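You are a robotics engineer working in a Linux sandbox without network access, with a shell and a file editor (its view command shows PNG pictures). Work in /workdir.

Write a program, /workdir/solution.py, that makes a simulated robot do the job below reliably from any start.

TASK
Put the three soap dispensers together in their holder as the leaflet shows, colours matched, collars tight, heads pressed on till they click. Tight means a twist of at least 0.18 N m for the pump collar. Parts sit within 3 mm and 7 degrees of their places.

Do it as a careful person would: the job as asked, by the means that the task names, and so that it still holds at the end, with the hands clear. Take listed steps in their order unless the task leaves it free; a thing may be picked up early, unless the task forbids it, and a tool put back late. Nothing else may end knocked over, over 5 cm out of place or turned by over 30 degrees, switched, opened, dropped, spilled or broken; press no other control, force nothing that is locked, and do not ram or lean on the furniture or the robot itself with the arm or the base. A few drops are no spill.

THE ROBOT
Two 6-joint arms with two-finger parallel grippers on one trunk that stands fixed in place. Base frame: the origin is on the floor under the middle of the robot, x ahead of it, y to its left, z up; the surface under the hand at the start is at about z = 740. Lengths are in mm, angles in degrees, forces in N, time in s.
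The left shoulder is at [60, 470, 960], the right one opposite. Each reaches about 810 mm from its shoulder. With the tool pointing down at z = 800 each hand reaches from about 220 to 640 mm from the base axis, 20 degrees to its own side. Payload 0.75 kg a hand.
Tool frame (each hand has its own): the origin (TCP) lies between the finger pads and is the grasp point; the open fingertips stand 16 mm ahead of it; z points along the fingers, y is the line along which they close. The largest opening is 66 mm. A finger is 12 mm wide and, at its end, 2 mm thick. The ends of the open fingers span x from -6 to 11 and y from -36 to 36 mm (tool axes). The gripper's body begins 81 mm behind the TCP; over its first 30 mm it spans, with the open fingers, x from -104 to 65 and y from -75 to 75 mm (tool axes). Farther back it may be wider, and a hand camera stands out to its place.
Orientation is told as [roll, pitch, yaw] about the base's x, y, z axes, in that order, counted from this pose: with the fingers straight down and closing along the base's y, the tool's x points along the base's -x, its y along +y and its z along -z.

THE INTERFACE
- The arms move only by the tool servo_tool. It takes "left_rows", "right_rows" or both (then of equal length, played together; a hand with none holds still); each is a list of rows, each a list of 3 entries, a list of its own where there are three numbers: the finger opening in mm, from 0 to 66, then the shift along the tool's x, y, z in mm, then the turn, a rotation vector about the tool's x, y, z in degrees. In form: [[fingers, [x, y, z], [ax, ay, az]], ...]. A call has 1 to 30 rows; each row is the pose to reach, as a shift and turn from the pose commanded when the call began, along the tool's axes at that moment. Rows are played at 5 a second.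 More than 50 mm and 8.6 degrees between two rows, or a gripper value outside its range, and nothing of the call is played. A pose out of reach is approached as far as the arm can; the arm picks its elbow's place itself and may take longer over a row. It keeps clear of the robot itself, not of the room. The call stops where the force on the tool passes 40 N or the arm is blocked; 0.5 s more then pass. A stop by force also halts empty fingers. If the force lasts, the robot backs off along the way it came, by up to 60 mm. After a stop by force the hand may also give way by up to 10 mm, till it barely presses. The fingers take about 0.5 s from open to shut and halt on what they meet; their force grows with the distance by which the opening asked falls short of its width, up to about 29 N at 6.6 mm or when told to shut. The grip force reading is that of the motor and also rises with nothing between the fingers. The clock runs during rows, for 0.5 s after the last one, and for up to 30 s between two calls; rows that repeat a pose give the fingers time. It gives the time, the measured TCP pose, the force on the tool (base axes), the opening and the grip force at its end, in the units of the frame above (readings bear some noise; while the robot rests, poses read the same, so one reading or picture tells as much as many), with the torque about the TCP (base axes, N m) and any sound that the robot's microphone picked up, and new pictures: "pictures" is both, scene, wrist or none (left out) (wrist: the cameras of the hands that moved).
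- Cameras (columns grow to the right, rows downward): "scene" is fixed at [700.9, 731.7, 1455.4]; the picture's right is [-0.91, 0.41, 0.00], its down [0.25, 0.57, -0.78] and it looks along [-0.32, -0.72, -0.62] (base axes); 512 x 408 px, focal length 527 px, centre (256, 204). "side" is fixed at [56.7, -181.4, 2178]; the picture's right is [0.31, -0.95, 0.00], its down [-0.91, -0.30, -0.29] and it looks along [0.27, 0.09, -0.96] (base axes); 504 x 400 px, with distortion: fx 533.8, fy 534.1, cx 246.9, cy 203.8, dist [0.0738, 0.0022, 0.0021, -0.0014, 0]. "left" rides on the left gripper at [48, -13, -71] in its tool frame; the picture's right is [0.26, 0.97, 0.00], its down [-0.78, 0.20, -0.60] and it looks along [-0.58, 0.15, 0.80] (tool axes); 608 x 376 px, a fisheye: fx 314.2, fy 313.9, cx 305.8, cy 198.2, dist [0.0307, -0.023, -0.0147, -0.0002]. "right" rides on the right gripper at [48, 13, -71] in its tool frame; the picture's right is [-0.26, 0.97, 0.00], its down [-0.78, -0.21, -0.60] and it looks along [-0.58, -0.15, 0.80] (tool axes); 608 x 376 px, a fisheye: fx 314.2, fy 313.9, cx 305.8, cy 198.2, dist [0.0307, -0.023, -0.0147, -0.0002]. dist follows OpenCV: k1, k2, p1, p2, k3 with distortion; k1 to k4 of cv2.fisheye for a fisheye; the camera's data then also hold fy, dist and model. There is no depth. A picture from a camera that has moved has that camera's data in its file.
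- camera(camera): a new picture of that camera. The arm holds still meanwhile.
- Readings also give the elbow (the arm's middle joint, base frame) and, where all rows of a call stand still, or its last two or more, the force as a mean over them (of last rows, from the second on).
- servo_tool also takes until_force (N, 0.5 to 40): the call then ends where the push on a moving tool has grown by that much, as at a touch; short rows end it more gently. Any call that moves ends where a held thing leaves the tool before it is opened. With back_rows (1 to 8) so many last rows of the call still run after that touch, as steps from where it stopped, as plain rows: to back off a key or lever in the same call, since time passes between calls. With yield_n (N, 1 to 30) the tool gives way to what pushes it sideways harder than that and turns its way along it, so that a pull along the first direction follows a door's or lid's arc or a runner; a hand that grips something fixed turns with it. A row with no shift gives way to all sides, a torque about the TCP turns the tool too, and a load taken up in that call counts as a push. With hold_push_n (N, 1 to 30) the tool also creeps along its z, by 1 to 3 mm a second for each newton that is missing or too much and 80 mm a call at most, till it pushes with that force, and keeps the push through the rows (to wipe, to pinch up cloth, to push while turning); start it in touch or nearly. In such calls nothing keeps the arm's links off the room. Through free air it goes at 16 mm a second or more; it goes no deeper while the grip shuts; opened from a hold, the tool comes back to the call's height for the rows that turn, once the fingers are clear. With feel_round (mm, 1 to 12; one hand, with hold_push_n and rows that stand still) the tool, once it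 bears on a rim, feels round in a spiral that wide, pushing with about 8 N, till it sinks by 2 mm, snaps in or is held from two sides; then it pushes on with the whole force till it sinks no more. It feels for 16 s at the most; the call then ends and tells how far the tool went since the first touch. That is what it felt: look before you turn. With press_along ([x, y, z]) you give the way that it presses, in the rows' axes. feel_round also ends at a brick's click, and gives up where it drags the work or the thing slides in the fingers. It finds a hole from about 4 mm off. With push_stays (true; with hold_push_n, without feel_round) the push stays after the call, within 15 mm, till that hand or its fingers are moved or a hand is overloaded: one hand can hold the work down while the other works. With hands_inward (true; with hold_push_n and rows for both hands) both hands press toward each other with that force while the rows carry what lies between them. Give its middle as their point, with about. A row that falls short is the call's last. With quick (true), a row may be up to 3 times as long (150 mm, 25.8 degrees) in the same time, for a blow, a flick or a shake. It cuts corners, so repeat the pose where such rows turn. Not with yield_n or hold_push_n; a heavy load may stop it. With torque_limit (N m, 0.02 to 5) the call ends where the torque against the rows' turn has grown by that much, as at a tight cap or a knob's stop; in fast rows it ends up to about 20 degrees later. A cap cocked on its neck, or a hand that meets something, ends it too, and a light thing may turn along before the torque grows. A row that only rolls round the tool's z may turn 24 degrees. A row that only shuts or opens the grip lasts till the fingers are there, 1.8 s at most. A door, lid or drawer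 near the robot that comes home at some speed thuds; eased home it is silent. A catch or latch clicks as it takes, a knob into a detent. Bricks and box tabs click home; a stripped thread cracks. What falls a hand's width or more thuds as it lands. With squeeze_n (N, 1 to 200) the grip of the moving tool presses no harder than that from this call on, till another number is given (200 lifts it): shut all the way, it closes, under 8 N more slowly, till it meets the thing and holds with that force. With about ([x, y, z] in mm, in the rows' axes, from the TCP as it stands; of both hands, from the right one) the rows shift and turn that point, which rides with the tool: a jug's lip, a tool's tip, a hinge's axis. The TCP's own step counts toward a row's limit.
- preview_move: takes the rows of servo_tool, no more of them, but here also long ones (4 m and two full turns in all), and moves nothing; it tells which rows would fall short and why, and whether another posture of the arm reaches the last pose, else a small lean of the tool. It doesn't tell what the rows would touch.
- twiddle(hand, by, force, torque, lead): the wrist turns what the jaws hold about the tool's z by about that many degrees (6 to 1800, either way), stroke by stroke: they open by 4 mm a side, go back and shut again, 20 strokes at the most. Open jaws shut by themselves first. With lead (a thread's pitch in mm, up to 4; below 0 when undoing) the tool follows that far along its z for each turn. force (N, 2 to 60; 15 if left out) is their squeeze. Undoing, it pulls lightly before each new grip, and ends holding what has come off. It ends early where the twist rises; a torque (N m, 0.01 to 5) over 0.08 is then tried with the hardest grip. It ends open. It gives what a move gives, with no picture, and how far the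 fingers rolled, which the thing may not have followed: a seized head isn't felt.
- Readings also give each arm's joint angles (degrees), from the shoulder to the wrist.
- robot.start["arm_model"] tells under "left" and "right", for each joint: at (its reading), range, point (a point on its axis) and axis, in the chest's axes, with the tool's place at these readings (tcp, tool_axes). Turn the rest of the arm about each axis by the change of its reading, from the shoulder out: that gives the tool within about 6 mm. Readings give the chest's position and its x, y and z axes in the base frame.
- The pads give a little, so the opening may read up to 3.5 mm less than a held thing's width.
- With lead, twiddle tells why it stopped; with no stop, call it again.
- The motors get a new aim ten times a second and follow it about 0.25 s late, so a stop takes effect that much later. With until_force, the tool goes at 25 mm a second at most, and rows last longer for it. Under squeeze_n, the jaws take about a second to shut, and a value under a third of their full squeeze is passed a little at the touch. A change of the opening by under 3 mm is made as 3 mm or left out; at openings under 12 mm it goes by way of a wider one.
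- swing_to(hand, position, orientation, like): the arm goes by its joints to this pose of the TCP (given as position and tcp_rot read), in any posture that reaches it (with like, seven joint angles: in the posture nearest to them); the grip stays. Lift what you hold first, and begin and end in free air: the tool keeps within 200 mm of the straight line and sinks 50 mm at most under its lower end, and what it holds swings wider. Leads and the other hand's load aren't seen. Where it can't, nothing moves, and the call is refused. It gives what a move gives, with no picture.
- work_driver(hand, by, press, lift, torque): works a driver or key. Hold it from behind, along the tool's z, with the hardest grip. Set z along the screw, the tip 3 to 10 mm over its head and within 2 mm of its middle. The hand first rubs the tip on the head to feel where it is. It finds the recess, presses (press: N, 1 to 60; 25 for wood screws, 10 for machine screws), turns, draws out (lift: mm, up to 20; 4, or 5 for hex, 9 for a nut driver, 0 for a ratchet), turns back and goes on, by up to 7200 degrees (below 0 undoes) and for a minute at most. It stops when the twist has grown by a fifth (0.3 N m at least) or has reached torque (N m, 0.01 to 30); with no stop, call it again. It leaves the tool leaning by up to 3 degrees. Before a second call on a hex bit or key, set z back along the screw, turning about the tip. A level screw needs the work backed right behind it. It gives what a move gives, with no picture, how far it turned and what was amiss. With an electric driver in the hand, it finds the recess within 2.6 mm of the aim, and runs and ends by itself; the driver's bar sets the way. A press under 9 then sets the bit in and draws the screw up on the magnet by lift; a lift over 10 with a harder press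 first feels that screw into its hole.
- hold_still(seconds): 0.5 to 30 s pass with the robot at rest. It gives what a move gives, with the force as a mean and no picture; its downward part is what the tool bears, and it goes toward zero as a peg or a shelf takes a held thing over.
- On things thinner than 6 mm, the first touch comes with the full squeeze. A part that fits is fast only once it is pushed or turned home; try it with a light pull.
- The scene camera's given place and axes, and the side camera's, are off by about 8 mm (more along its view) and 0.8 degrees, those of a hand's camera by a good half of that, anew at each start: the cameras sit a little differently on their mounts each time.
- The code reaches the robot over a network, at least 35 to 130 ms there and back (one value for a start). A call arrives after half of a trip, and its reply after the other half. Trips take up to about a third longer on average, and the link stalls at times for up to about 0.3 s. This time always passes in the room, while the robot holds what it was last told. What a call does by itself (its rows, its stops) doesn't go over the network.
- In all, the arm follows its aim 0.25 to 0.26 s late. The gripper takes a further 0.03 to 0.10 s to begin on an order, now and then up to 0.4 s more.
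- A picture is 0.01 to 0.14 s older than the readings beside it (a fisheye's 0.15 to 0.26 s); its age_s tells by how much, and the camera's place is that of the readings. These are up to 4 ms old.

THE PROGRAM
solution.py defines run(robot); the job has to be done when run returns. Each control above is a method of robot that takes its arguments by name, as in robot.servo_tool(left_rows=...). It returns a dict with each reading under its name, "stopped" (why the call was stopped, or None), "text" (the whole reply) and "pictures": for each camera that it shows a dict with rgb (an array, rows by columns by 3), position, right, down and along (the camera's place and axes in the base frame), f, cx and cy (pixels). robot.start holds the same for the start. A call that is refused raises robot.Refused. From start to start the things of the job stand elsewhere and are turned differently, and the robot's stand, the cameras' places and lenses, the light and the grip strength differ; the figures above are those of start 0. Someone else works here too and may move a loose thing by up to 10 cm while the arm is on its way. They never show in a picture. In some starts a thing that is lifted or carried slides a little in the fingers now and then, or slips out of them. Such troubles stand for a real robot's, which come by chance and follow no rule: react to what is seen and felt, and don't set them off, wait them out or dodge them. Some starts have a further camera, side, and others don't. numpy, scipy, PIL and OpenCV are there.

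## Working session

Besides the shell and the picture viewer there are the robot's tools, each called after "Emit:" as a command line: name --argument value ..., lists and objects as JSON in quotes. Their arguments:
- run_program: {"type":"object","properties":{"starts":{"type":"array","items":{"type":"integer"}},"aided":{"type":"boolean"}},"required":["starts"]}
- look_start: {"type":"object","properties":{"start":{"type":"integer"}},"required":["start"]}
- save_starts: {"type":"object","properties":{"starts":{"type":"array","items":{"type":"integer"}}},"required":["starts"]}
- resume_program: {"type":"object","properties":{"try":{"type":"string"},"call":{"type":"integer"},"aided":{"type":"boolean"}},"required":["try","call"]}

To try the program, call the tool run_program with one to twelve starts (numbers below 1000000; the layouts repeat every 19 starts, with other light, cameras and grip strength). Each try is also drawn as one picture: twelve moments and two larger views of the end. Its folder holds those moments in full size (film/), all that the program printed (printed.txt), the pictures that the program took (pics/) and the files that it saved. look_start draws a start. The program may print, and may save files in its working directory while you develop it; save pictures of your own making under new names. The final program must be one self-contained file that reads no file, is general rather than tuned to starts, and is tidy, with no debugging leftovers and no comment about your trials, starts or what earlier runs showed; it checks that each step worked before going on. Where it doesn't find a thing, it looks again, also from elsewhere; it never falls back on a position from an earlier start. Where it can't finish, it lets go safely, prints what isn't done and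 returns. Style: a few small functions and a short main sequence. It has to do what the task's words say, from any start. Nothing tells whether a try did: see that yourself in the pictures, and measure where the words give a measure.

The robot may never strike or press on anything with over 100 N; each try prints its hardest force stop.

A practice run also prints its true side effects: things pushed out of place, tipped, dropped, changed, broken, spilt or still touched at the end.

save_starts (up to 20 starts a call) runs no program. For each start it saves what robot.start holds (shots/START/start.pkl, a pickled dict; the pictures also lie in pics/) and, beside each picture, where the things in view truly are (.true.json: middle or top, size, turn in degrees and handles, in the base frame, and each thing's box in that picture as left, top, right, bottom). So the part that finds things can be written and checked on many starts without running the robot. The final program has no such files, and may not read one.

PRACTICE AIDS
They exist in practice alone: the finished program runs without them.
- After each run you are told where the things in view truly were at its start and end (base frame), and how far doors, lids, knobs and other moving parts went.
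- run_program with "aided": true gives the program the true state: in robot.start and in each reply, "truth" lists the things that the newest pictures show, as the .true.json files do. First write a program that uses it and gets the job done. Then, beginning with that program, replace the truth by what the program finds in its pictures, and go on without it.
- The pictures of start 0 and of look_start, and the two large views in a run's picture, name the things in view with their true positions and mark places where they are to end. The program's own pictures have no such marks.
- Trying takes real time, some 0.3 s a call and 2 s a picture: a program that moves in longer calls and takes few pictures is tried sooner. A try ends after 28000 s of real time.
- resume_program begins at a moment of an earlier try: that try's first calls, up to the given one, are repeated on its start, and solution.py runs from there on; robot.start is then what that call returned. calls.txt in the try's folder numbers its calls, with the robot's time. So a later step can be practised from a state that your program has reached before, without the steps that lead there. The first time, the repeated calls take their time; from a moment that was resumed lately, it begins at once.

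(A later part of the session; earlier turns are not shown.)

```bash
cd /workdir; cat src/f_calib.py src/g_find.py src/h_bench.py
```

```text
# ---------------------------------------------------------------- calibration

def calibrate_camera(arm, views):
    """Find how the camera sits on the hand from the open fingers' outline."""
    tries = [(*fit(Thing(FINGERTIPS, view.tool @ shift(x, y), "black"), [altered(view, in_hand=[])], [], view.pose,
                   (6, 6, 6, 0.3, 0.3, 0.3), (30, 20, 14, 10, 6, 4, 2.5, 2.5)), view)
             for view in views for x in (-4, 4) for y in (-4, 4)]
    changes = [twist(inv(arm.eye) @ inv(tool) @ view.pose) for tool, share, view in tries if share > 0.9]
    if not changes:
        raise Trouble(f"the {arm.side} camera does not show the fingers")
    arm.eye = arm.mount = arm.eye @ from_twist(np.median(changes, axis=0))


def sight_holder(view, guess):
    """The holder's pose in the camera's frame, from this picture alone, or None."""
    holder = Thing(HOLDER, guess, "white")
    ranked = sorted(guesses(holder, view, spun(shift(z=TABLE_Z), 10)), key=lambda item: item[0])
    for start in [pose for _, pose, _ in ranked[:4]] if guess is None else [guess]:
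        pose, share = fit(holder.at(start), [view], [], start, (20, 20, 10, 4, 4, 10),
                          (20, 14, 10, 8, 6, 4, 2.5, 2.5) if guess is None else (10, 6, 4, 2.5, 2.5))
        if share > 0.8 and len(view.outline(HOLDER, pose, [])[0]) > 0.45 * len(HOLDER.marks):
            return inv(view.pose) @ pose
    return None


def calibrate_joints(arms, sightings):
    """Set the joint offsets so that all sightings of the holder agree; returns the pose they agree on."""
    spread = np.repeat([0.6, 3, 0.7, 0.4], 3)
    weights = np.outer([300 / norm(seen[:3, 3]) for _, seen in sightings], [2, 2, 1.5, 5, 6, 7])

    def holders(numbers):
        for arm, own in zip(arms, numbers.reshape(2, -1) * spread):
            arm.offsets, arm.eye = own[:6], arm.mount @ from_twist(own[6:])
        return np.array([view.pose @ seen for view, seen in sightings])

    def errors(numbers):
        poses = holders(numbers)
        return np.append(numbers, twist(inv(flat(poses.mean(0))) @ poses) * weights)

    return flat(holders(least_squares(errors, np.zeros(24), loss="soft_l1", max_nfev=25).x).mean(0))


# ---------------------------------------------------------------- finding things

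RESTING = (15, 15, 0.7, 0.3, 0.3, 15)  # how far a pose may be off, in shifts and turns
PERCHED = (8, 8, 8, 4, 4, 15)


def upright(shape, foot=0.0):
    return spun(shift(z=TABLE_Z + foot), 15, PERIODS[shape])


def locate(thing, views, others, spread=RESTING, reaches=(14, 10, 6, 4, 2.5, 2.5)):
    return fit(thing, views, others, shift(*thing.middle), spread, reaches)


def track(thing, views, others):
    """The pose of a thing that may have shifted, risen or tilted a little, or None if it is gone."""
    best, best_share = None, 0.4
    for x, y in itertools.product((0, -7, 7), repeat=2):
        for spread in (RESTING, PERCHED):
            pose, share = locate(thing.at(shift(x, y) @ thing.pose), views, others, spread)
            say("   track", thing.name, x, y, twist(inv(thing.pose) @ pose), share)
            if share > best_share + 0.12:
                best, best_share = pose, share
            best_share = max(best_share, 0.52)
        if best is not None:
            break
    return best


def search(thing, views, others, rests):
    """The pose of a thing that the pictures bear out best, or None."""
    ranked = sorted((guess for view in views for guess in guesses(thing, view, rests)), key=lambda item: item[0])
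    free = (guess for guess in ranked if thing.at(guess[1]).gap(others, 0) > -2.5)
    best, best_share = None, 0.68
    for _, pose, view in itertools.islice(free, 60):
        pose, share = locate(thing.at(pose), [view], others, reaches=(8, 5, 3, 2.5))
        if share > best_share and thing.at(pose).gap(others, 0) > -2.5:
            near = best_views(thing.at(pose), views, others)
            pose, _ = locate(thing.at(pose), near, others, reaches=(5, 3))
            share = np.mean([locate(thing.at(pose), [view], others, (0.7,) * 6, (3, 2.5))[1] for view in near] or [0])
            if share > best_share and len(near) > 1:
                best, best_share = pose, share
        if best_share > 0.93:
            break
    return best


def best_views(thing, views, others):
    """The pictures that show a thing best."""
    def worth(view):
        points = place(inv(view.pose) @ thing.pose, thing.shape.marks[::4, 0])
        shown = view.shows(points, others).mean() if view.frames(points).any() else 0
        return (shown > 0.3) * shown / norm(points[0])

    worths = np.array([worth(view) for view in views])
    return [views[k] for k in np.argsort(-worths)[:4] if worths[k] > 0]


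def carrier(shape, things):
    """The rack or stand in which these things are lined up."""
    spots = np.array([thing.pose[:3, 3] for thing in things])
    along = np.linalg.svd(spots - spots.mean(0))[2][0]
    return Thing(shape, shift(*spots.mean(0)[:2], TABLE_Z) @ turn("z", heading(along)))


# ---------------------------------------------------------------- the bench

LOOKOUTS = [(62, 300, 0, 10), (66, 510, 0, -35), (52, 420, -15, 35), (48, 630, 30, 0), (42, 380, 5, -20),
            (38, 520, 10, 25), (20, 500, 5, -10), (22, 270, -5, 15), (-8, 440, 0, 10), (-8, 235, -5, -15)]
CARRIERS = {INSERT: (RACK, 12, 82), PLATE: (STAND, 4, 15)}  # with the heights of the part's foot and of the rim
CELL = 5.0
CELLS = np.stack(np.meshgrid(np.arange(180, 860, CELL), np.arange(-720, 720, CELL), [TABLE_Z], indexing="ij"),
                 -1)[:, :, 0]


class Bench:
    """The arms, what is known of the table and the things on it, and what is still to do."""

    def __init__(self, robot):
        self.arms = [Arm(robot, "right"), Arm(robot, "left")]
        self.holder = Thing(HOLDER, None, "white", "holder")
        self.parts = [Part(shape, bay) for shape in SEATS for bay in POCKETS]
        self.fixtures, self.bare, self.given_up = {}, None, []
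        self.dice, self.surveyed = np.random.default_rng(0), False

    @property
    def todo(self):
        return [part for part in self.parts if not part.done and part not in self.given_up]

    def give_up(self, part):
        """Leave out a part and those that would go on top of it."""
        self.given_up += [part] + [other for other in self.parts[self.parts.index(part):]
                                   if other.bay == part.bay and other.shape is not PLATE]

    def things(self, *but):
        return [thing for thing in [self.holder, *self.parts, *self.fixtures.values()]
                if thing.pose is not None and thing not in but]

    def part(self, shape, bay):
        return next(part for part in self.parts if part.shape is shape and part.bay == bay)

    def height(self, part):
        """How high a part sits over its seat; infinite if it is elsewhere or askew."""
        offset = inv(self.holder.pose @ part.seat) @ part.pose
        return offset[2, 3] if norm(offset[:2, 3]) < 8 and offset[2, 2] > 0.95 else np.inf

    def move_holder(self, pose):
        """Note a new pose of the holder, and of all that sits in it."""
        for part in self.parts:
            if part.pose is not None and self.height(part) < np.inf:
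                part.pose = pose @ inv(self.holder.pose) @ part.pose
        self.holder.pose = pose

    def make_way(self, arm):
        for other in self.arms:
            home = other.lookout(*LOOKOUTS[-1])
            if other is not arm and norm((home - other.pose)[:3, 3]) > 50:
                travel(self, other, home)


def survey(bench):
    """Pictures of the whole table, from other places each time."""
    views, change = [], bench.dice.uniform(-1, 1, 4) * [4, 15, 3, 25] * bench.surveyed
    for arm in bench.arms:
        bench.make_way(arm)
        arm.opening = OPEN
        for lookout in LOOKOUTS:
            travel(bench, arm, arm.lookout(*lookout + change))
            views.append(arm.look())
    bench.surveyed = True
    return views


def calibrate(bench, views):
    """Find the holder, and calibrate the cameras and the arms by it."""
    for arm in bench.arms:
        calibrate_camera(arm, [view for view in views if view.arm is arm][::3])
    pose = None
    for _ in range(2):
        sightings = [(view, seen) for view in views if (seen := sight_holder(view, pose)) is not None]
        if not sightings:
            raise Trouble("the holder is not found")
        pose = calibrate_joints(bench.arms, sightings)
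    say("holder", twist(pose), [view.arm.side[0] for view, _ in sightings], bench.arms[0].offsets, bench.arms[1].offsets)
    if any(sum(view.arm is arm for view, _ in sightings) < 2 for arm in bench.arms):
        raise Trouble("the holder is not seen from enough sides")
    bench.holder.pose = pose


def find_again(bench, thing, pose, views):
    others = bench.things(thing)
    return track(thing.at(pose), best_views(thing.at(pose), views, others), others)


def find_holder(bench, views):
    holder = bench.holder
    pose = find_again(bench, holder, holder.pose, views)
    pose = search(holder, views, [], upright(HOLDER)) if pose is None else pose
    if pose is None:
        raise Trouble("the holder is not found")
    bench.move_holder(flat(pose))


def find_part(bench, part, views):
    """Seek a part in its rack or stand, on the table, and in its seat."""
    base, foot, hidden = CARRIERS.get(part.shape, (None, 0, 0))
    top = Thing(part.shape.above(hidden - foot), None, part.colour)
    pose = search(top, views, bench.things(bench.fixtures.get(base)), upright(part.shape, foot))
    if pose is None and part.mishaps:
        pose = find_again(bench, part, raised(bench.holder.pose @ part.seat, ENTRIES[part.shape][2]), views)
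    return pose


def find_parts(bench, views):
    for part in bench.todo:
        if part.pose is not None:
            part.pose = find_again(bench, part, part.pose, views)
    for shape in (BOTTLE, INSERT, PLATE, HEAD, COLLAR):
        missing = [part for part in bench.todo if part.shape is shape and part.pose is None]
        for part in missing:
            part.pose = find_part(bench, part, views)
        found = [part for part in bench.things() if part.shape is shape]
        if shape in CARRIERS and len(found) == 3 and (len(missing) == 3 or CARRIERS[shape][0] not in bench.fixtures):
            bench.fixtures[CARRIERS[shape][0]] = carrier(CARRIERS[shape][0], found)


def take_stock(bench):
    """Look the table over until all is found; what stays hidden is left out."""
    for _ in range(4):
        views = survey(bench)
        if bench.holder.pose is None:
            calibrate(bench, views)
        else:
            find_holder(bench, views)
        find_parts(bench, views)
        missing = [part for part in bench.todo if part.pose is None]
        say("MISSING", [part.name for part in missing])
        if not missing:
            break
    for part in missing:
        print(f"The {part.name} is not found.")
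        bench.give_up(part)
    if bench.bare is None:
        map_table(bench, views)


def map_table(bench, views):
    """Mark where the table is free or under a loose thing, and take what else stands on it for tall."""
    bare = np.zeros(CELLS.shape[:2], bool)
    for view in views:
        points = place(inv(view.pose), CELLS)
        seen = cv2.remap(cv2.erode(view.mask("table"), None), view.pixels(points).astype(np.float32), None, 0)
        bare |= (seen > 0) & view.shows(points.reshape(-1, 3), []).reshape(bare.shape)
    for thing in bench.things():
        bare |= (thing.shape.distance(place(inv(thing.pose), CELLS.reshape(-1, 3))) < 25).reshape(bare.shape)
    bare = ~ndimage.binary_opening(~bare, np.ones((7, 7)))
    patches = ndimage.label(ndimage.binary_opening(bare, np.ones((7, 7))))[0]
    bench.bare = patches == np.bincount(patches[patches > 0]).argmax()
    edges = ConvexHull(CELLS[bench.bare][:, :2]).equations
    patches, count = ndimage.label(~bench.bare & (CELLS[..., :2] @ edges[:, :2].T + edges[:, 2] < -20).all(-1))
    for foot in (CELLS[patches == k + 1] for k in range(count)):
        if len(foot) > 40:
            shape = Shape(np.concatenate([foot, foot + [125, 0, 255]]), spacing=25)
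            bench.fixtures[shape] = Thing(shape, np.eye(4))
```

```bash
cd /workdir; cat src/i_plan.py
```

```text
# ---------------------------------------------------------------- planning

HOVER = shift(z=-45)
BARRED = 30.0  # the cost of a seat that no arm can serve
UPRIGHT_REACH = 545.0  # from a shoulder, with the tool pointing straight down


def opening_for(width):
    return min(width + (13 if width == 44 else 20), OPEN)


def strain(arm, poses, lift):
    """How awkward it is for an arm to take tool poses and rise from them; infinite out of its reach."""
    joints = arm.solve(np.array([poses, poses @ HOVER, raised(poses, lift)]))
    cost = (joints[..., 5] / 110) ** 2 + (joints[..., 3] / 50) ** 2 + np.maximum(45 - joints[..., 2], 0) / 12
    return np.where(in_range(joints), cost, np.inf).max(0)


def ground_gap(tools):
    """How far the palm stays from the table and from the robot's own stand."""
    x, z = np.moveaxis(tools[..., ::2, :3] @ PALM.corners.T + tools[..., ::2, 3:], -2, 0)
    return np.minimum(z - TABLE_Z, np.maximum(x - PLATFORM_X, z - PLATFORM_Z)).min(-1)


def clearance(tool, width, things):
    """How far a hand stays from the things and the ground."""
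    return min([ground_gap(tool)] + [piece.gap(things + [PLATFORM], 12) for piece in hand_at(tool, width)])


def options(bench, part, start, goals, dearest):
    """Arm, grip, width and goal for each way to take a part to a goal, the cheapest first; mishaps shuffle them."""
    holds = [hold for hold in GRIPS[part.shape] if hold[2] < dearest]
    poses, lift, found = np.array([hold[0] for hold in holds]), DEPTHS[part.shape] + 28, []
    for arm in bench.arms:
        strains = strain(arm, np.concatenate([[start], goals])[:, None] @ poses, lift)
        costs = 0.6 * strains[0] + strains[1:] + [hold[2] + part.mishaps * bench.dice.random() for hold in holds]
        found += [(costs[goal, hold], arm, *holds[hold][:2], goals[goal]) for goal, hold in np.argwhere(costs < np.inf)]
    return sorted(found, key=lambda option: option[0])


def planner(bench, part, things, dearest=np.inf):
    """A function that picks the best of the options, counting how well the hand keeps clear, or None."""
    @functools.cache
    def crowding(tool, width):
        tool = np.frombuffer(tool).reshape(4, 4)
        gap = min(clearance(pose, opening_for(width), things) for pose in (tool, tool @ HOVER))
        return np.inf if gap < 1.5 else 12 / gap - 1

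    def plan(start, goals):
        best, least = None, np.inf
        for cost, arm, grip, width, goal in options(bench, part, start, goals, dearest):
            for pose in (goal, start):
                if cost < least:
                    cost += crowding((pose @ grip).round(4).tobytes(), width)
            if cost < least:
                best, least = (arm, grip, width, goal), cost - 0.3
        return best

    return plan


def aloft(arm, pose, level):
    """The pose raised to a level, and drawn toward the shoulder as far as the reach requires."""
    pose = raised(pose, level - pose[2, 3])
    inward = unit(arm.shoulder[:2] - pose[:2, 3])
    poses = np.array([shift(*inward * way) @ pose for way in range(0, 120, 10)])
    return poses[in_range(arm.solve(poses), 3).argmax()]


def travel(bench, arm, goal):
    """Go up, across and down to a pose, no higher than it takes to pass over everything."""
    things, start = bench.things(arm.load) + [PLATFORM], arm.pose
    for level in max(start[2, 3], goal[2, 3]) + np.arange(0, 200, 15):
        way = [aloft(arm, start, level), aloft(arm, goal, level)]
        if level > TABLE_Z + 235 or all(
                piece.gap(things, 12) >= 12 for tool in arm.forward(arm.line(*way, 130))
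                for piece in hand_at(tool, arm.width) + arm.carried(tool)):
            break
    arm.move(*way, goal)


def free_spots(bench, part, keep_out):
    """Places on the table with room for a part and the fingers, the nearest to the holder first."""
    room = 62 if part.shape in (BOTTLE, HEAD) else 45
    spots = CELLS[::4, ::4][ndimage.distance_transform_edt(bench.bare)[::4, ::4] * CELL > room]
    spots = spots[np.min([norm((spots - arm.shoulder)[:, :2], axis=1) for arm in bench.arms], 0) < UPRIGHT_REACH + 40]
    for thing in bench.things(part) + keep_out:
        spots = spots[thing.shape.distance(place(inv(thing.pose), spots)) > room - 12]
    ways = norm(spots - bench.holder.middle, axis=1) + norm(spots - part.middle, axis=1)
    return spots[np.argsort(ways)]


def alike(part, pose):
    """The poses that are as good as this one, by the part's symmetry."""
    return pose @ turn("z", np.arange(0, 360, PERIODS[part.shape]))


def things_to_come(bench, part, holder):
    """How all else will stand when it is the part's turn, with the holder at this pose."""
    earlier = bench.parts[:bench.parts.index(part)]
    seated = [other.at(holder @ other.seat) for other in earlier]
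    return bench.things(bench.holder, part, *earlier) + [bench.holder.at(holder)] + seated


def can_take(bench, part, things):
    return planner(bench, part, things)(part.pose, [part.pose]) is not None


def plan_stopover(bench, part, holder, keep_out=()):
    """A plan to set a part down on the table where it is out of the way and can go on to its seat."""
    plan = planner(bench, part, bench.things(part))
    onward = planner(bench, part, things_to_come(bench, part, holder), MAKESHIFT)
    for spot in free_spots(bench, part, list(keep_out)) if can_take(bench, part, bench.things(part)) else []:
        goals = [goal for goal in shift(*spot[:2]) @ upright(part.shape) if onward(goal, alike(part, holder @ part.seat))]
        found = goals and plan(part.pose, np.concatenate([alike(part, goal) for goal in goals]))
        if found:
            return found
    raise Trouble(f"there is no way to move the {part.name}")


def plan_return(bench, arm):
    """Where to set a held part down again: where it was, but a name plate on the bare table."""
    part = arm.load
    for spot in free_spots(bench, part, []) if part.shape is PLATE else []:
        for goal in shift(*spot[:2]) @ spun(shift(z=TABLE_Z), 30):
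            if strain(arm, goal @ arm.grip, 50) < 3 and clearance(goal @ arm.grip, OPEN, bench.things(part)) > 8:
                return goal
    return part.pose


def work_costs(bench, poses):
    """For poses of the holder, how much trouble it is to bring all parts to their seats and screw the collars on."""
    total = np.zeros(len(poses))
    for part in bench.todo:
        goals, costs = poses @ part.seat, [np.full(len(poses), BARRED if part.shape in (INSERT, PLATE) else 4.0)]
        spans = [norm(goals[:, :2, 3] - arm.shoulder[:2], axis=1) for arm in bench.arms]
        for grip in SLOT_GRIPS if part.shape is PLATE else []:
            cost = lean(grip) / 30 + np.where(ground_gap(goals @ grip) > 20, 0, np.inf)
            for arm in bench.arms:
                detour = 4 * np.isinf(strain(arm, alike(part, part.pose) @ grip, 40)).all()
                costs.append(cost + strain(arm, goals @ grip, 40) / 2 + detour)
        for arm, span in zip(bench.arms, spans):
            if part.shape is not PLATE and norm(part.pose[:2, 3] - arm.shoulder[:2]) < 700:
                costs.append(np.where(span < 660, (np.maximum(span - 520, 0) / 100) ** 2, np.inf))
        total += np.min(costs, axis=0)
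        if part.shape is COLLAR:
            total[np.min(spans, axis=0) > UPRIGHT_REACH] = np.inf
    return total


def sliding(start, goals, share):
    """The holder's poses on straight slides to the goals, at these shares of the way."""
    spin = wrap(heading(goals[..., :3, 0]) - heading(start[:3, 0]))
    poses = turn("z", heading(start[:3, 0]) + spin[..., None] * share)
    poses[..., :3, 3] = start[:3, 3] + share[:, None] * (goals - start)[..., None, :3, 3]
    return poses


def plan_slide(bench):
    """Where to slide the holder so that the arms can work on it, and the parts that are in the way."""
    start = bench.holder.pose
    goals = np.concatenate([[start]] + [shift(x, y) @ spun(shift(z=TABLE_Z), 10)
                                        for x in range(280, 480, 15) for y in range(-260, 260, 20)])
    moves = twist(inv(start) @ goals)
    costs = np.mean([work_costs(bench, shift(x, y) @ goals @ turn("z", x * y / 12))
                     for x in (-6, 6) for y in (-6, 6)], axis=0)
    costs += 2.5 + norm(moves[:, :2], axis=1) / 100 + abs(moves[:, 5]) / 50
    costs[0] = work_costs(bench, goals[:1])[0]
    loose = [part for part in bench.todo if part.pose[2, 3] < TABLE_Z + 2 or part.shape not in (INSERT, PLATE)]
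    fixed = np.concatenate([CELLS[ndimage.binary_dilation(bench.bare) & ~bench.bare][::2]]
                           + [place(thing.pose, thing.shape.points[::2]) for thing in bench.things()
                              if thing.shape in (RACK, STAND)])
    best, least = None, np.inf
    for k in np.argsort(costs):
        if costs[k] >= least:
            break
        path = sliding(start, goals[k], np.linspace(0, 1, 16))
        gaps = holder_gaps(path, fixed).min(1)
        if (gaps[1:] < np.minimum(14, gaps[0] + np.arange(15) * (k > 0))).any():
            continue
        gaps = holder_gaps(path, np.array([part.middle for part in loose]))
        near = gaps.min(0) < np.minimum([min(part.shape.radius, 36) + 14 for part in loose], gaps[0] - 1)
        if costs[k] + 3 * near.sum() < least:
            best, least = (goals[k], list(itertools.compress(loose, near))), costs[k] + 3 * near.sum()
    if best is None:
        raise Trouble("the holder cannot be brought within reach")
    return best


def holder_gaps(poses, points):
    """Level distances from the holder at each pose to each point."""
    local = (points - poses[:, None, :3, 3]) @ poses[:, :3, :2]
    return norm(np.maximum(abs(local) - [125, 50], 0), axis=-1)
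```

```bash
cd /workdir; cat src/j_skill.py src/k_main.py dev/rec.py; cat dev/mk.sh dev/t_plan.py
```

```text
# ---------------------------------------------------------------- handling

BEARERS = {INSERT: BOTTLE, COLLAR: BOTTLE, HEAD: COLLAR}
DEGREES_PER_MM = 120.0  # of the collar's thread
TIGHT = 0.28  # N m beyond what it takes to turn the loose collar


def recheck(bench, thing, views):
    """Correct a thing's pose from close pictures, if they show enough of it."""
    others = bench.things(thing, views[0].arm.load)
    if sum(len(view.outline(thing.shape, thing.pose, others)[0]) for view in views) < 20:
        return say("unseen", thing.name)
    pose = track(thing.at(flat(thing.pose)) if thing is bench.holder else thing, views, others)
    if pose is None:
        raise Trouble(f"the {thing.name} is not where it should be")
    say("recheck", thing.name, twist(inv(thing.pose) @ pose))
    if thing is bench.holder:
        bench.move_holder(pose)
    thing.pose = pose


def check_grip(arm, views):
    """See how the part really sits between the fingers; returns whether it shows there."""
    views = [altered(view, motors=arm.motors, in_hand=view.in_hand[:2]) for view in views]
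    pad, held = arm.pose @ PAD, inv(arm.grip @ PAD)
    for k, (x, z, swing) in enumerate(itertools.product((0, -6, 6), (0, 6), (0, -15, 15))):
        pose, share = fit(arm.load.at(pad @ shift(x, 0, z) @ turn("y", swing) @ held), views, [], pad,
                          (3, 1, 3, 2, 4, 4), (20, 14, 10, 6, 4, 2.5, 2.5))
        say("grip", twist(inv(pad) @ pose @ inv(held)), share)
        if share > (0.6 if k else 0.42):
            arm.grip = inv(pose) @ arm.pose
            return True
    return False


def close_on(arm, tool, width):
    """Come down along the fingers to a pose and shut them on something this wide."""
    arm.move(tool @ shift(z=-30), tool @ shift(z=-10), speed=100)
    arm.glide(tool, tool[:3, 2], patience=2)
    arm.fingers(0)
    say("grasp", arm.side, lean(tool), twist(inv(tool) @ arm.pose), arm.width)
    if abs(arm.width - width) > 5:
        raise Trouble("the fingers missed")


def approach(bench, thing, arm, grip, width):
    bench.make_way(arm)
    arm.opening = opening_for(width)
    travel(bench, arm, thing.pose @ grip @ HOVER)
    recheck(bench, thing, [arm.look()])


def grasp(bench, thing, arm, grip, width):
    """Take hold of a thing; returns the grip as it came out."""
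    approach(bench, thing, arm, grip, width)
    close_on(arm, thing.pose @ grip, width)
    return grip @ shift(*(inv(thing.pose @ grip) @ arm.pose)[:3, 3] * [1, 0, 1])


def lift_for(part):
    return 20 + DEPTHS[part.shape] * (part.shape in CARRIERS)


def pick_up(bench, part, arm, grip, width):
    arm.grip = grasp(bench, part, arm, grip, width)
    arm.load = part
    arm.move(raised(arm.pose, lift_for(part)), speed=80)


def release(arm):
    arm.play(np.linspace(arm.aim, arm.joints, 4))
    arm.fingers(arm.width + 14)
    arm.load = None
    arm.move(arm.pose @ HOVER, speed=100)


def set_down(bench, arm, goal):
    part = arm.load
    travel(bench, arm, raised(goal @ arm.grip, lift_for(part) + 10))
    check_grip(arm, [arm.look()])
    arm.move(raised(goal @ arm.grip, lift_for(part) - 10), speed=80)
    arm.glide(goal @ arm.grip)
    part.pose = goal
    release(arm)
    recheck(bench, part, [arm.look()])


def sight_seat(bench, arm, seat):
    """Look at the held part and at its seat from two sides; returns the pose that the part must take."""
    part, views = arm.load, []
    over = raised(bench.holder.pose @ seat @ arm.grip, DEPTHS[part.shape] + 28)
    travel(bench, arm, aloft(arm, over @ shift(y=25), over[2, 3]))
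    views.append(arm.look())
    arm.move(aloft(arm, over @ shift(y=-25), over[2, 3]))
    views.append(arm.look())
    if not check_grip(arm, views):
        raise Trouble(f"the {part.name} is not seen in the fingers")
    bearer = bench.part(BEARERS[part.shape], part.bay) if part.shape in BEARERS else bench.holder
    bearer.pose = erect(bearer.pose)
    recheck(bench, bearer, views)
    goal = bench.holder.pose @ seat
    if bearer is not bench.holder:
        goal[:2, 3] = place(bearer.pose, 2 * bearer.shape.middle)[:2]
    return goal


def put_in(bench, arm, seat):
    """Ease the held part into its seat; where it lands on the rim, look and try again."""
    part = arm.load
    rim, caught, rest = ENTRIES[part.shape]
    for miss in (0, 1.2, -1.2, 0.4, 2.4, -2.4, 1.6, -0.6, 3.4):
        goal = sight_seat(bench, arm, seat)
        tool = shift(*miss * bench.holder.pose[:3, 1]) @ goal @ arm.grip
        arm.move(raised(tool, DEPTHS[part.shape] + 28), raised(tool, rim + 16), speed=80)
        arm.glide(raised(tool, rim + 1.5), patience=4)
        say("rim", (arm.pose - tool)[:3, 3])
        arm.glide(raised(tool, rest), steer=0)
        say("down", (arm.pose - tool)[:3, 3], arm.force)
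        if (arm.pose - tool)[2, 3] < caught:
            break
    else:
        raise Trouble(f"the {part.name} does not go in")
    part.done = part.shape is HEAD and arm.clicked
    part.pose = goal if part.done else raised(goal, rest)
    release(arm)
    view = arm.look()
    tell(bench, part)
    recheck(bench, part, [view])


def press(arm):
    """Push straight down, harder and harder; returns whether it has clicked."""
    joints = arm.joints
    for force in range(12, 50, 4):
        if not arm.clicked:
            arm.play(np.linspace(arm.aim, joints + arm.give(joints, -force * UP), 4))
            say("press", force, (arm.pose - arm.forward(joints))[:3, 3], arm.force, arm.clicked, arm.width)
    return arm.clicked


def press_on(bench, head):
    """Turn a head's spout to the front and press the head down till it clicks, as far as either is needed."""
    def skew():
        return wrap(heading(head.pose[:3, 0]) - heading(bench.holder.pose[:3, 0]))

    plan = planner(bench, head, bench.things(head), STRAIGHT)(head.pose, [head.pose @ turn("z", -skew())])
    if not plan:
        raise Trouble(f"the {head.name} cannot be taken from above")
    arm, grip, width, _ = plan
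    approach(bench, head, arm, grip, width)
    for _ in range(4):
        say("skew", skew(), bench.height(head))
        if head.done and abs(skew()) < 3.5:
            return
        head.pose = erect(head.pose)
        close_on(arm, head.pose @ grip, width)
        arm.play(np.linspace(arm.aim, arm.aim + skew() * ROLL, 3 + int(abs(skew()) / 7)))
        head.done = head.done or press(arm) or bench.height(head) < 2.5
        head.pose = raised(head.pose @ turn("z", -skew()), -bench.height(head) * head.done)
        release(arm)
        view = arm.look()
        tell(bench, head)
        recheck(bench, head, [view])
    raise Trouble(f"the {head.name} does not click on straight")


def tighten(bench, collar):
    """Screw a collar down stroke by stroke, in ever smaller steps, until the wrist feels it tight."""
    arm = min(bench.arms, key=lambda arm: norm(arm.shoulder - collar.middle))
    grip, width, _ = GRIPS[COLLAR][0]
    bearing, loose = heading(collar.middle - arm.shoulder), []

    def tool(roll):
        return shift(*collar.pose[:3, 3]) @ turn("z", bearing - roll) @ grip

    bench.make_way(arm)
    arm.opening = width + 16
    travel(bench, arm, tool(-150) @ HOVER)
    for _ in range(7):
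        close_on(arm, tool(-150), width)
        roll, bias = -150, arm.aim - arm.solve(tool(-150)) + arm.give(arm.joints, -1.5 * UP)
        while roll < 150:
            height = bench.height(collar)
            felt = arm.torque[2] - np.median(loose or [0.1])
            say("turn", roll, height, int(100 * felt), (arm.pose - tool(roll))[:3, 3], arm.force, arm.width)
            if felt > TIGHT:
                arm.play([arm.joints - 3 * ROLL] * 2)
                release(arm)
                collar.pose = raised(erect(collar.pose), -height)
                view = arm.look()
                tell(bench, collar)
                return recheck(bench, collar, [view])
            step = 2 if felt > 0.08 else min(max(height * DEGREES_PER_MM - 120, 8), 100, 156 - roll)
            collar.pose = raised(collar.pose, -min(step / DEGREES_PER_MM, height))
            arm.play(arm.solve(tool(np.linspace(roll, roll + step, 2 + int(step / 7.5))[1:])) + bias)
            roll += step
            if felt < 0.08:
                loose.append(arm.torque[2])
        arm.fingers(width + 16)
        arm.play(np.linspace(arm.aim, arm.aim - (roll + 150) * ROLL, 15))
    raise Trouble(f"the {collar.name} does not get tight")


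def plan_drag(bench, goal):
    """Arm, grip and width with which the holder can be slid farthest toward the goal, and where it then stands."""
    path, tries = sliding(bench.holder.pose, goal, np.linspace(0, 1, 21)), []
    for arm, (grip, width, cost) in itertools.product(bench.arms, GRIPS[HOLDER]):
        strains = strain(arm, path @ grip, 45)
        for step, pose in enumerate(path):
            if np.isinf(strains[step]) or clearance(pose @ grip, width, bench.things(bench.holder)) < 8:
                break
            tries.append((cost + strains[:step + 1].max() - step / 2, arm, grip, width, pose))
    if not tries:
        raise Trouble("the holder cannot be taken")
    return min(tries, key=lambda item: item[0])[1:]


def follow_holder(bench, arm, grip):
    """See where the gripped holder stands; it turns somewhat between the fingers."""
    holder, view, pivot = bench.holder, arm.look(), shift(*grip[:2, 3])
    starts = flat(arm.pose @ inv(grip)) @ pivot @ turn("z", np.arange(-24, 25, 3)) @ inv(pivot)
    pose, share = max((locate(holder.at(start @ shift(y=slip)), [view], bench.things(holder))
                       for start in starts for slip in (0, -6, 6)), key=lambda found: found[1])
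    say("follow", twist(inv(starts[8]) @ pose), share, arm.width, arm.force)
    if share < 0.6:
        raise Trouble("the holder has slipped")
    holder.pose = flat(pose)


def slide_holder(bench, goal):
    """Take the holder by a partition and slide it toward the goal."""
    holder = bench.holder
    arm, grip, width, goal = plan_drag(bench, goal)
    grip = grasp(bench, holder, arm, grip, width)
    arm.play([step + arm.give(step, 6 * UP) for step in arm.line(arm.pose, goal @ grip, 60)])
    for _ in range(4):
        follow_holder(bench, arm, grip)
        say("slid", twist(inv(goal) @ holder.pose))
        if (abs(twist(inv(goal) @ holder.pose)) < [6, 6, 6, 2, 2, 2]).all():
            break
        change = arm.solve(goal @ inv(holder.pose) @ arm.pose) - arm.joints
        arm.play(np.linspace(arm.aim, arm.aim + 0.8 * change, 8))
    arm.play(np.linspace(arm.aim, arm.joints, 4))
    follow_holder(bench, arm, grip)
    release(arm)
    recheck(bench, holder, [arm.look()])


# ---------------------------------------------------------------- the job

def bring_holder_near(bench):
    """Slide the empty holder to where the arms can work on it, clearing its way first."""
    for _ in range(4):
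        goal, in_the_way = plan_slide(bench)
        say("slide", twist(bench.holder.pose), twist(goal), [part.name for part in in_the_way], len(bench.fixtures))
        if np.allclose(goal, bench.holder.pose):
            return
        swept = [bench.holder.at(pose) for pose in sliding(bench.holder.pose, goal, np.linspace(0, 1, 10))]
        for part in in_the_way:
            move_aside(bench, part, goal, swept)
        slide_holder(bench, goal)
        if norm(twist(inv(goal) @ bench.holder.pose)) < 12 and work_costs(bench, bench.holder.pose[None]) < BARRED:
            return


def clear_round_holder(bench):
    """Move the parts that the hands could not get at once the holder is filled."""
    for part in bench.todo:
        if not can_take(bench, part, things_to_come(bench, part, bench.holder.pose)):
            move_aside(bench, part, bench.holder.pose)


def move_aside(bench, part, holder, keep_out=()):
    arm, grip, width, goal = plan_stopover(bench, part, holder, keep_out)
    say("ASIDE", part.name, twist(goal))
    pick_up(bench, part, arm, grip, width)
    set_down(bench, arm, goal)


def bring_in(bench, part):
    """Take a part to its seat, by way of the table if no one grip will do, until it is seen to sit there."""
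    for _ in range(5):
        if bench.height(part) < {COLLAR: 18, HEAD: 12}.get(part.shape, 3):
            return
        plan = planner(bench, part, bench.things(part), MAKESHIFT)(part.pose, alike(part, bench.holder.pose @ part.seat))
        if plan:
            arm, grip, width, goal = plan
            pick_up(bench, part, arm, grip, width)
            put_in(bench, arm, inv(bench.holder.pose) @ goal)
        else:
            move_aside(bench, part, bench.holder.pose)
    raise Trouble(f"the {part.name} does not stay in its seat")


def install(bench, part):
    snap(bench)
    say("INSTALL", part.name)
    bring_in(bench, part)
    if part.shape is COLLAR:
        tighten(bench, part)
    if part.shape is HEAD:
        press_on(bench, part)
    part.done = bench.height(part) < 3
    if not part.done:
        raise Trouble(f"the {part.name} sits too high")


def assemble(bench):
    take_stock(bench)
    if bench.todo and all(bench.height(part) == np.inf for part in bench.parts if part.pose is not None):
        bring_holder_near(bench)
        clear_round_holder(bench)
    for part in bench.todo:
        install(bench, part)
    for part in bench.parts:
        if part.shape is HEAD and part.done:
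            press_on(bench, part)


def let_go(bench):
    """Set down what the hands hold and open them."""
    for arm in bench.arms:
        if arm.load and arm.width > 4:
            set_down(bench, arm, plan_return(bench, arm))
        elif arm.opening == 0:
            release(arm)


def park(bench):
    bench.make_way(None)


def attempt(step, bench):
    try:
        step(bench)
    except (RuntimeError, ValueError) as trouble:
        say("TROUBLE", trouble, "" if isinstance(trouble, Trouble) else __import__("traceback").format_exc())
        print(f"Trouble: {trouble}.")
        return False
    return True


def note_mishap(bench):
    for part in bench.todo[:1]:
        part.mishaps += 1
        if part.mishaps > 5:
            bench.give_up(part)


def run(robot):
    robot = Recorder(robot)
    bench = Bench(robot)
    for _ in range(14):
        attempt(let_go, bench)
        if attempt(assemble, bench):
            break
        note_mishap(bench)
    attempt(let_go, bench)
    attempt(park, bench)
    print("Not done:", ", ".join(part.name for part in bench.parts if not part.done) or "nothing")
import pickle as _pickle
class Recorder:
    def __init__(s,robot):
        s._r=robot; s.start=robot.start; s.Refused=robot.Refused; s._f=open('log.pkl','wb'); s.n=0; s.truth=[]; s._dump('start',{},robot.start); global REC; REC=s
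    def _dump(s,name,kw,r):
        if s._f.tell()>30e6: s._f=open(f'log{s.n:05d}.pkl','wb')
        _pickle.dump(dict(n=s.n,name=name,kw=kw,r={k:(v if k!='pictures' else {c:{a:(b if a!='rgb' else cv2.imencode('.png',b)[1]) for a,b in p.items()} for c,p in v.items()}) for k,v in r.items()}),s._f); s._f.flush()
        s.truth=r.get('truth') or s.truth
        s.clock=r.get('clock',getattr(s,'__dict__').get('clock',0))
    def note(s,**kw): _pickle.dump(dict(n=s.n,name='note',**kw),s._f); s._f.flush()
    def __getattr__(s,name):
        def call(**kw):
            s.n+=1; r=getattr(s._r,name)(**kw); s._dump(name,kw,r); s.last=r; return r
        return call
def say(*a):
    with open('out.txt','a') as f, np.printoptions(precision=1,suppress=True,linewidth=200): print(f'[{REC.n} {REC.clock:.0f}]',*[round(x,2) if isinstance(x,float) else x for x in a],file=f)
def snap(b):
    S=dict(arms=[{k:v for k,v in a.__dict__.items() if k not in('robot','load')} for a in b.arms],loads=[b.parts.index(a.load) if a.load else None for a in b.arms],holder=b.holder.pose,parts=[{k:v for k,v in p.__dict__.items() if k!='shape'} for p in b.parts],
        fix=[(f.pose,'RACK' if f.shape is RACK else 'STAND' if f.shape is STAND else f.shape.points) for f in b.fixtures.values()],
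        rest={k:v for k,v in b.__dict__.items() if k not in('arms','holder','parts','fixtures','sightings','given_up')})
    _pickle.dump(S,open(f'snap{REC.n}.pkl','wb'))
def restore(robot,run,n):
    S=_pickle.load(open(f'/workdir/runs/{run}/snap{n}.pkl','rb'));b=Bench.__new__(Bench);b.given_up=[];b.__dict__.update(S['rest']);b.arms=[]
    b.holder=Thing(HOLDER,S['holder'],'white','holder');b.parts=[Part(s,y) for s in SEATS for y in POCKETS]
    for d,l in zip(S['arms'],S['loads']):
        a=Arm.__new__(Arm);a.__dict__.update(d);a.robot,a.load=robot,None if l is None else b.parts[l];b.arms.append(a)
    for p,d in zip(b.parts,S['parts']): p.__dict__.update(d)
    b.fixtures=[Thing(globals()[x] if isinstance(x,str) else Shape(x,spacing=25),pose) for pose,x in S['fix']];b.fixtures={f.shape:f for f in b.fixtures}
    REC.n=n
    return b
def tell(bench,part):
    T=[t for t in REC.truth if part.name.split(' (')[0] in t['name']];H=[t for t in REC.truth if 'holder' in t['name']]
    if T and H:
        t=min(T,key=lambda t:norm(t['centre']-part.middle));h=shift(*H[0]['centre'][:2],740)@turn('z',H[0]['yaw'])
        say('TRUE',t['name'],place(inv(h),t['centre']),t['foot_top_z'],wrap(t['yaw']-H[0]['yaw']),t['tilt'])

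def _safe(f):
    def g(*a):
        try: f(*a)
        except Exception as e: say('HOOK',repr(e))
    return g
snap,tell=_safe(snap),_safe(tell)
#!/bin/bash
cd /workdir; cat src/*.py > solution.py; [ -n "$1" ] && cat dev/rec.py "$@" >> solution.py; python -m py_compile solution.py
python dev/names.py
exec(open('dev/t_map.py').read())
import time,json
def truth_bench(s):
    st=pickle.load(open(f'shots/{s}/start.pkl','rb'));B=Bench(NS(start=st));T={}
    for f in glob.glob(f'shots/{s}/pics/*.true.json'):
        for t in json.load(open(f))['things']: T[tuple(t['centre'])]=t
    T=list(T.values())
    for p in [B.holder]+B.parts:
        t=next((t for t in T if p.name.split(' (')[0] in t['name'] and (p.colour=='white' or p.colour in t['name'])),None)
        if t is None: print('   missing',p.name);continue
        T.remove(t);p.pose=shift(*t['centre'][:2],t['foot_top_z'][0])@turn('z',t['yaw'])@shift(y=10.7*(p.shape is HEAD))
    B.parts=[p for p in B.parts if p.pose is not None]
    B.fixtures=[carrier(RACK,[p for p in B.parts if p.shape is INSERT]),carrier(STAND,[p for p in B.parts if p.shape is PLATE])];B.fixtures={f.shape:f for f in B.fixtures}
    B.bare=(CELLS[...,0]>222)&~((CELLS[...,0]>680)&(abs(CELLS[...,1]+60)<200))&(abs(CELLS[...,1])<640)
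    return B
for s in map(str,sys.argv[1:]) if len(sys.argv)>1 else range(19):
    B=first(s)[0] if '_' in str(s) else truth_bench(s);t=time.time();out=[]
    try:
        g,way=plan_slide(B);print(s,twist(B.holder.pose)[[0,1,5]].round(),twist(g)[[0,1,5]].round(),len(way),end=' ')
        for p in way: p.pose=plan_stopover(B,p,g,[B.holder.at(x) for x in sliding(B.holder.pose,g,np.linspace(0,1,10))])[3]
        B.holder.pose=g
        g2,w2=plan_slide(B);out+=['AGAIN']*(not np.allclose(g,g2))+['BLOCKED '+p.name for p in B.parts if not can_take(B,p,things_to_come(B,p,g))]
        for p in B.parts:
            pl=planner(B,p,B.things(p),MAKESHIFT)(p.pose,alike(p,g@p.seat));o=''
            if not pl: pl=plan_stopover(B,p,g);p.pose=pl[3];o=f'{pl[0].side[0]}{lean(pl[1]):.0f}>';pl=planner(B,p,B.things(p),MAKESHIFT)(p.pose,alike(p,g@p.seat))
            out.append(o+(f'{pl[0].side[0]}{lean(pl[1]):.0f}' if pl else 'FAIL'));p.pose=g@p.seat
    except Trouble as e: out.append(str(e))
    print(*out,round(time.time()-t),'s',flush=True)
```

```bash
cd /workdir; ls runs | tail -30; cat dev/t_map.py dev/mock.py dev/o.sh dev/r.sh dev/sn.py dev/ed.py
```

```text
019_start3
020_start1
020_start11
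020_start12
020_start14
020_start15
020_start4
020_start6
020_start8
021_start1
021_start11
021_start12
021_start14
021_start15
021_start4
021_start6
021_start8
022_start15
023_start1
023_start10
023_start11
023_start13
023_start15
023_start17
023_start18
023_start2
023_start3
023_start7
023_start8
023_start9
"""python dev/t_map.py RUN.. : table map after the first survey"""
exec(open('dev/dv.py').read())
say=lambda *a:0
def first(run):
    global survey
    L,AR,V=logviews('runs/'+run,60);V=V[:20]
    st=dict(L[0]['r']);st['pictures']={k:dec(p) for k,p in st['pictures'].items()}
    B=Bench(NS(start=st));B.arms=[AR['right'],AR['left']];survey=lambda b:V;take_stock(B);return B,V
def top(B):
    im=cv2.resize(np.dstack([B.bare*120]*3).astype(np.uint8),None,fx=2.5,fy=2.5,interpolation=0)
    for t in B.things():
        for P,c in ((place(t.pose,t.shape.points),(255,255,0)),(place(t.pose,t.shape.points)[place(t.pose,t.shape.points)[:,2]<745],(255,0,0))):
            if len(P): cv2.polylines(im,[cv2.convexHull(((P[:,1::-1]-[-720,180])/2).astype(np.int32))],True,c)
    return im[::-1,::-1].copy()
if 't_map' in sys.argv[0]: mont([top(first(r)[0]) for r in sys.argv[1:]],'v/a.png',2,1,sys.argv[1:])
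"""crash test without the simulator: perfect kinematic robot, vision that always agrees. python dev/mock.py RUN (its first survey gives the scene)"""
exec(open('/workdir/dev/t_map.py').read())
exec(open('/workdir/dev/rec.py').read())
np.set_printoptions(precision=0,suppress=True,linewidth=200)
class Fake:
    class Refused(Exception): pass
    def __init__(s,B): s.B=B;s.n=0;s.clock=0;s.cmd={a.side:a.forward(a.motors-sag(a.motors)) for a in B.arms};s.truth=[]
    def servo_tool(s,pictures=None,**kw):
        (k,rows),=kw.items();side=k[:-5];a=next(a for a in s.B.arms if a.side==side);s.n+=1;s.clock+=.5+len(rows)/5
        P=[np.eye(4)]+[from_twist(np.r_[r[1],r[2]]) for r in rows];d=np.array([twist(inv(p)@q) for p,q in zip(P,P[1:])])
        roll=(norm(d[:,:3],axis=1)<1)&(norm(d[:,3:5],axis=1)<.5)
        if (norm(d[:,:3],axis=1)>50).any() or (norm(d[:,3:],axis=1)>np.where(roll,24,8.6)).any(): raise s.Refused('row too long')
        T=s.cmd[side]=s.cmd[side]@P[-1];q=a.solve(T);T=a.forward(q+sag(q+sag(q)))
        w=rows[-1][0] or s.want
        col=[p for p in s.B.parts if p.shape is COLLAR and s.B.height(p)<99 and not p.done]
        tq=.5 if col and (col[0].pose-s.B.holder.pose@col[0].seat)[2,3]<.1 else .1
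        return {side+'_position':T[:3,3],side+'_tcp_rot':Rotation.from_matrix((T@inv(DOWN))[:3,:3]).as_euler('xyz',degrees=True),side+'_gripper_width':w,side+'_wrist_force':[0,0,0],side+'_torque':[0,0,tq],'heard':'snap','stopped':None,'text':'','pictures':{side:PIC}}
def mock(B):
    global fit,close_on,PIC,REC,say,snap,tell,take_stock
    REC=R=Fake(B);PIC=pickle.load(open('/workdir/shots/0/start.pkl','rb'))['pictures']['left']
    for a in B.arms: a.robot=R;a.rest()
    fit=lambda thing,*a,**k:(thing.pose,1.-1e-4*abs(wrap(heading(thing.pose[:3,0])-heading(a[0][0].tool[:3,0]),90)) if a[0] else 1)
    c=close_on
    def close_on(arm,tool,width): R.want=width;c(arm,tool,width)
    say=lambda *a:print(R.n,round(R.clock),*a) if a[0].isupper() else 0
    snap=tell=take_stock=lambda *a:0
    return R
if 'mock' in sys.argv[0]:
    say=lambda *a:0;B=first(sys.argv[1])[0];R=mock(B);Bench=lambda r:B;Recorder=lambda r:r;run(R)
#!/bin/bash
# compact view of out.txt
sed -E 's/([0-9]\.[0-9])[0-9]+( |\])/\1\2/g; s/ +/ /g; s/\[ /[/g; s/ \]/]/g; s/ \[\]//' /workdir/runs/$1/out.txt
#!/bin/bash
# dev/r.sh RUN from to [grep -v pattern]
/workdir/dev/o.sh $1 | awk -F'[][ ]' -v a=$2 -v b=$3 '$2>=a && $2<=b' | grep -v -e ' g ' -e glided -e "${4:-XXXX}" | cut -c1-140
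"""exec: snapshot helpers. B,V=at(run,snap,[calls]) gives the bench at the snapshot and views at these calls"""
exec(open('/workdir/dev/dv.py').read())
exec(open('/workdir/dev/rec.py').read())
REC=NS(n=0,clock=0);np.set_printoptions(precision=2,suppress=True,linewidth=200)
say=lambda *a:0
@functools.lru_cache(2)
def log(run): return {l['n']:l for l in load('/workdir/runs/'+run) if l['name']!='note'}
def snaps(run): return sorted(int(f.split('snap')[-1][:-4]) for f in glob.glob(f'/workdir/runs/{run}/snap*.pkl'))
def at(run,n,ns):
    B=restore(None,run,n);V=[]
    for k in ns:
        r=log(run)[k]['r']
        for a in B.arms:
            if a.side in r.get('pictures',{}): v=mkview(a,r);v.n=k;v.truth=r.get('truth');V.append(v)
    return B,V
def show(items,scale=1,cols=2,out='/workdir/v/a.png',box=None):
    ims=[]
    for v,things in items:
        im=draw(v,np.zeros((0,3)),scale)
        for t,c in zip(things,itertools.cycle([(255,0,255),(0,255,255),(255,255,0)])): im=draw(v,place(inv(v.pose)@t.pose,v.outline(t.shape,t.pose,[])[0]),scale,c,im)
        ims.append(im if box is None else im[int(box[1]*scale):int(box[3]*scale),int(box[0]*scale):int(box[2]*scale)])
    mont(ims,out,cols,1,[v.n for v,_ in items])
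def sub(f,old,new):
    p='/workdir/src/'+f if '/' not in f else f;s=open(p).read()
    assert s.count(old)==1,(f,s.count(old),old[:60])
    open(p,'w').write(s.replace(old,new))
def between(f,a,b,new):
    p='/workdir/src/'+f if '/' not in f else f;s=open(p).read();i=s.index(a);j=s.index(b,i+1) if b else len(s)
    open(p,'w').write(s[:i]+new+s[j:])
```

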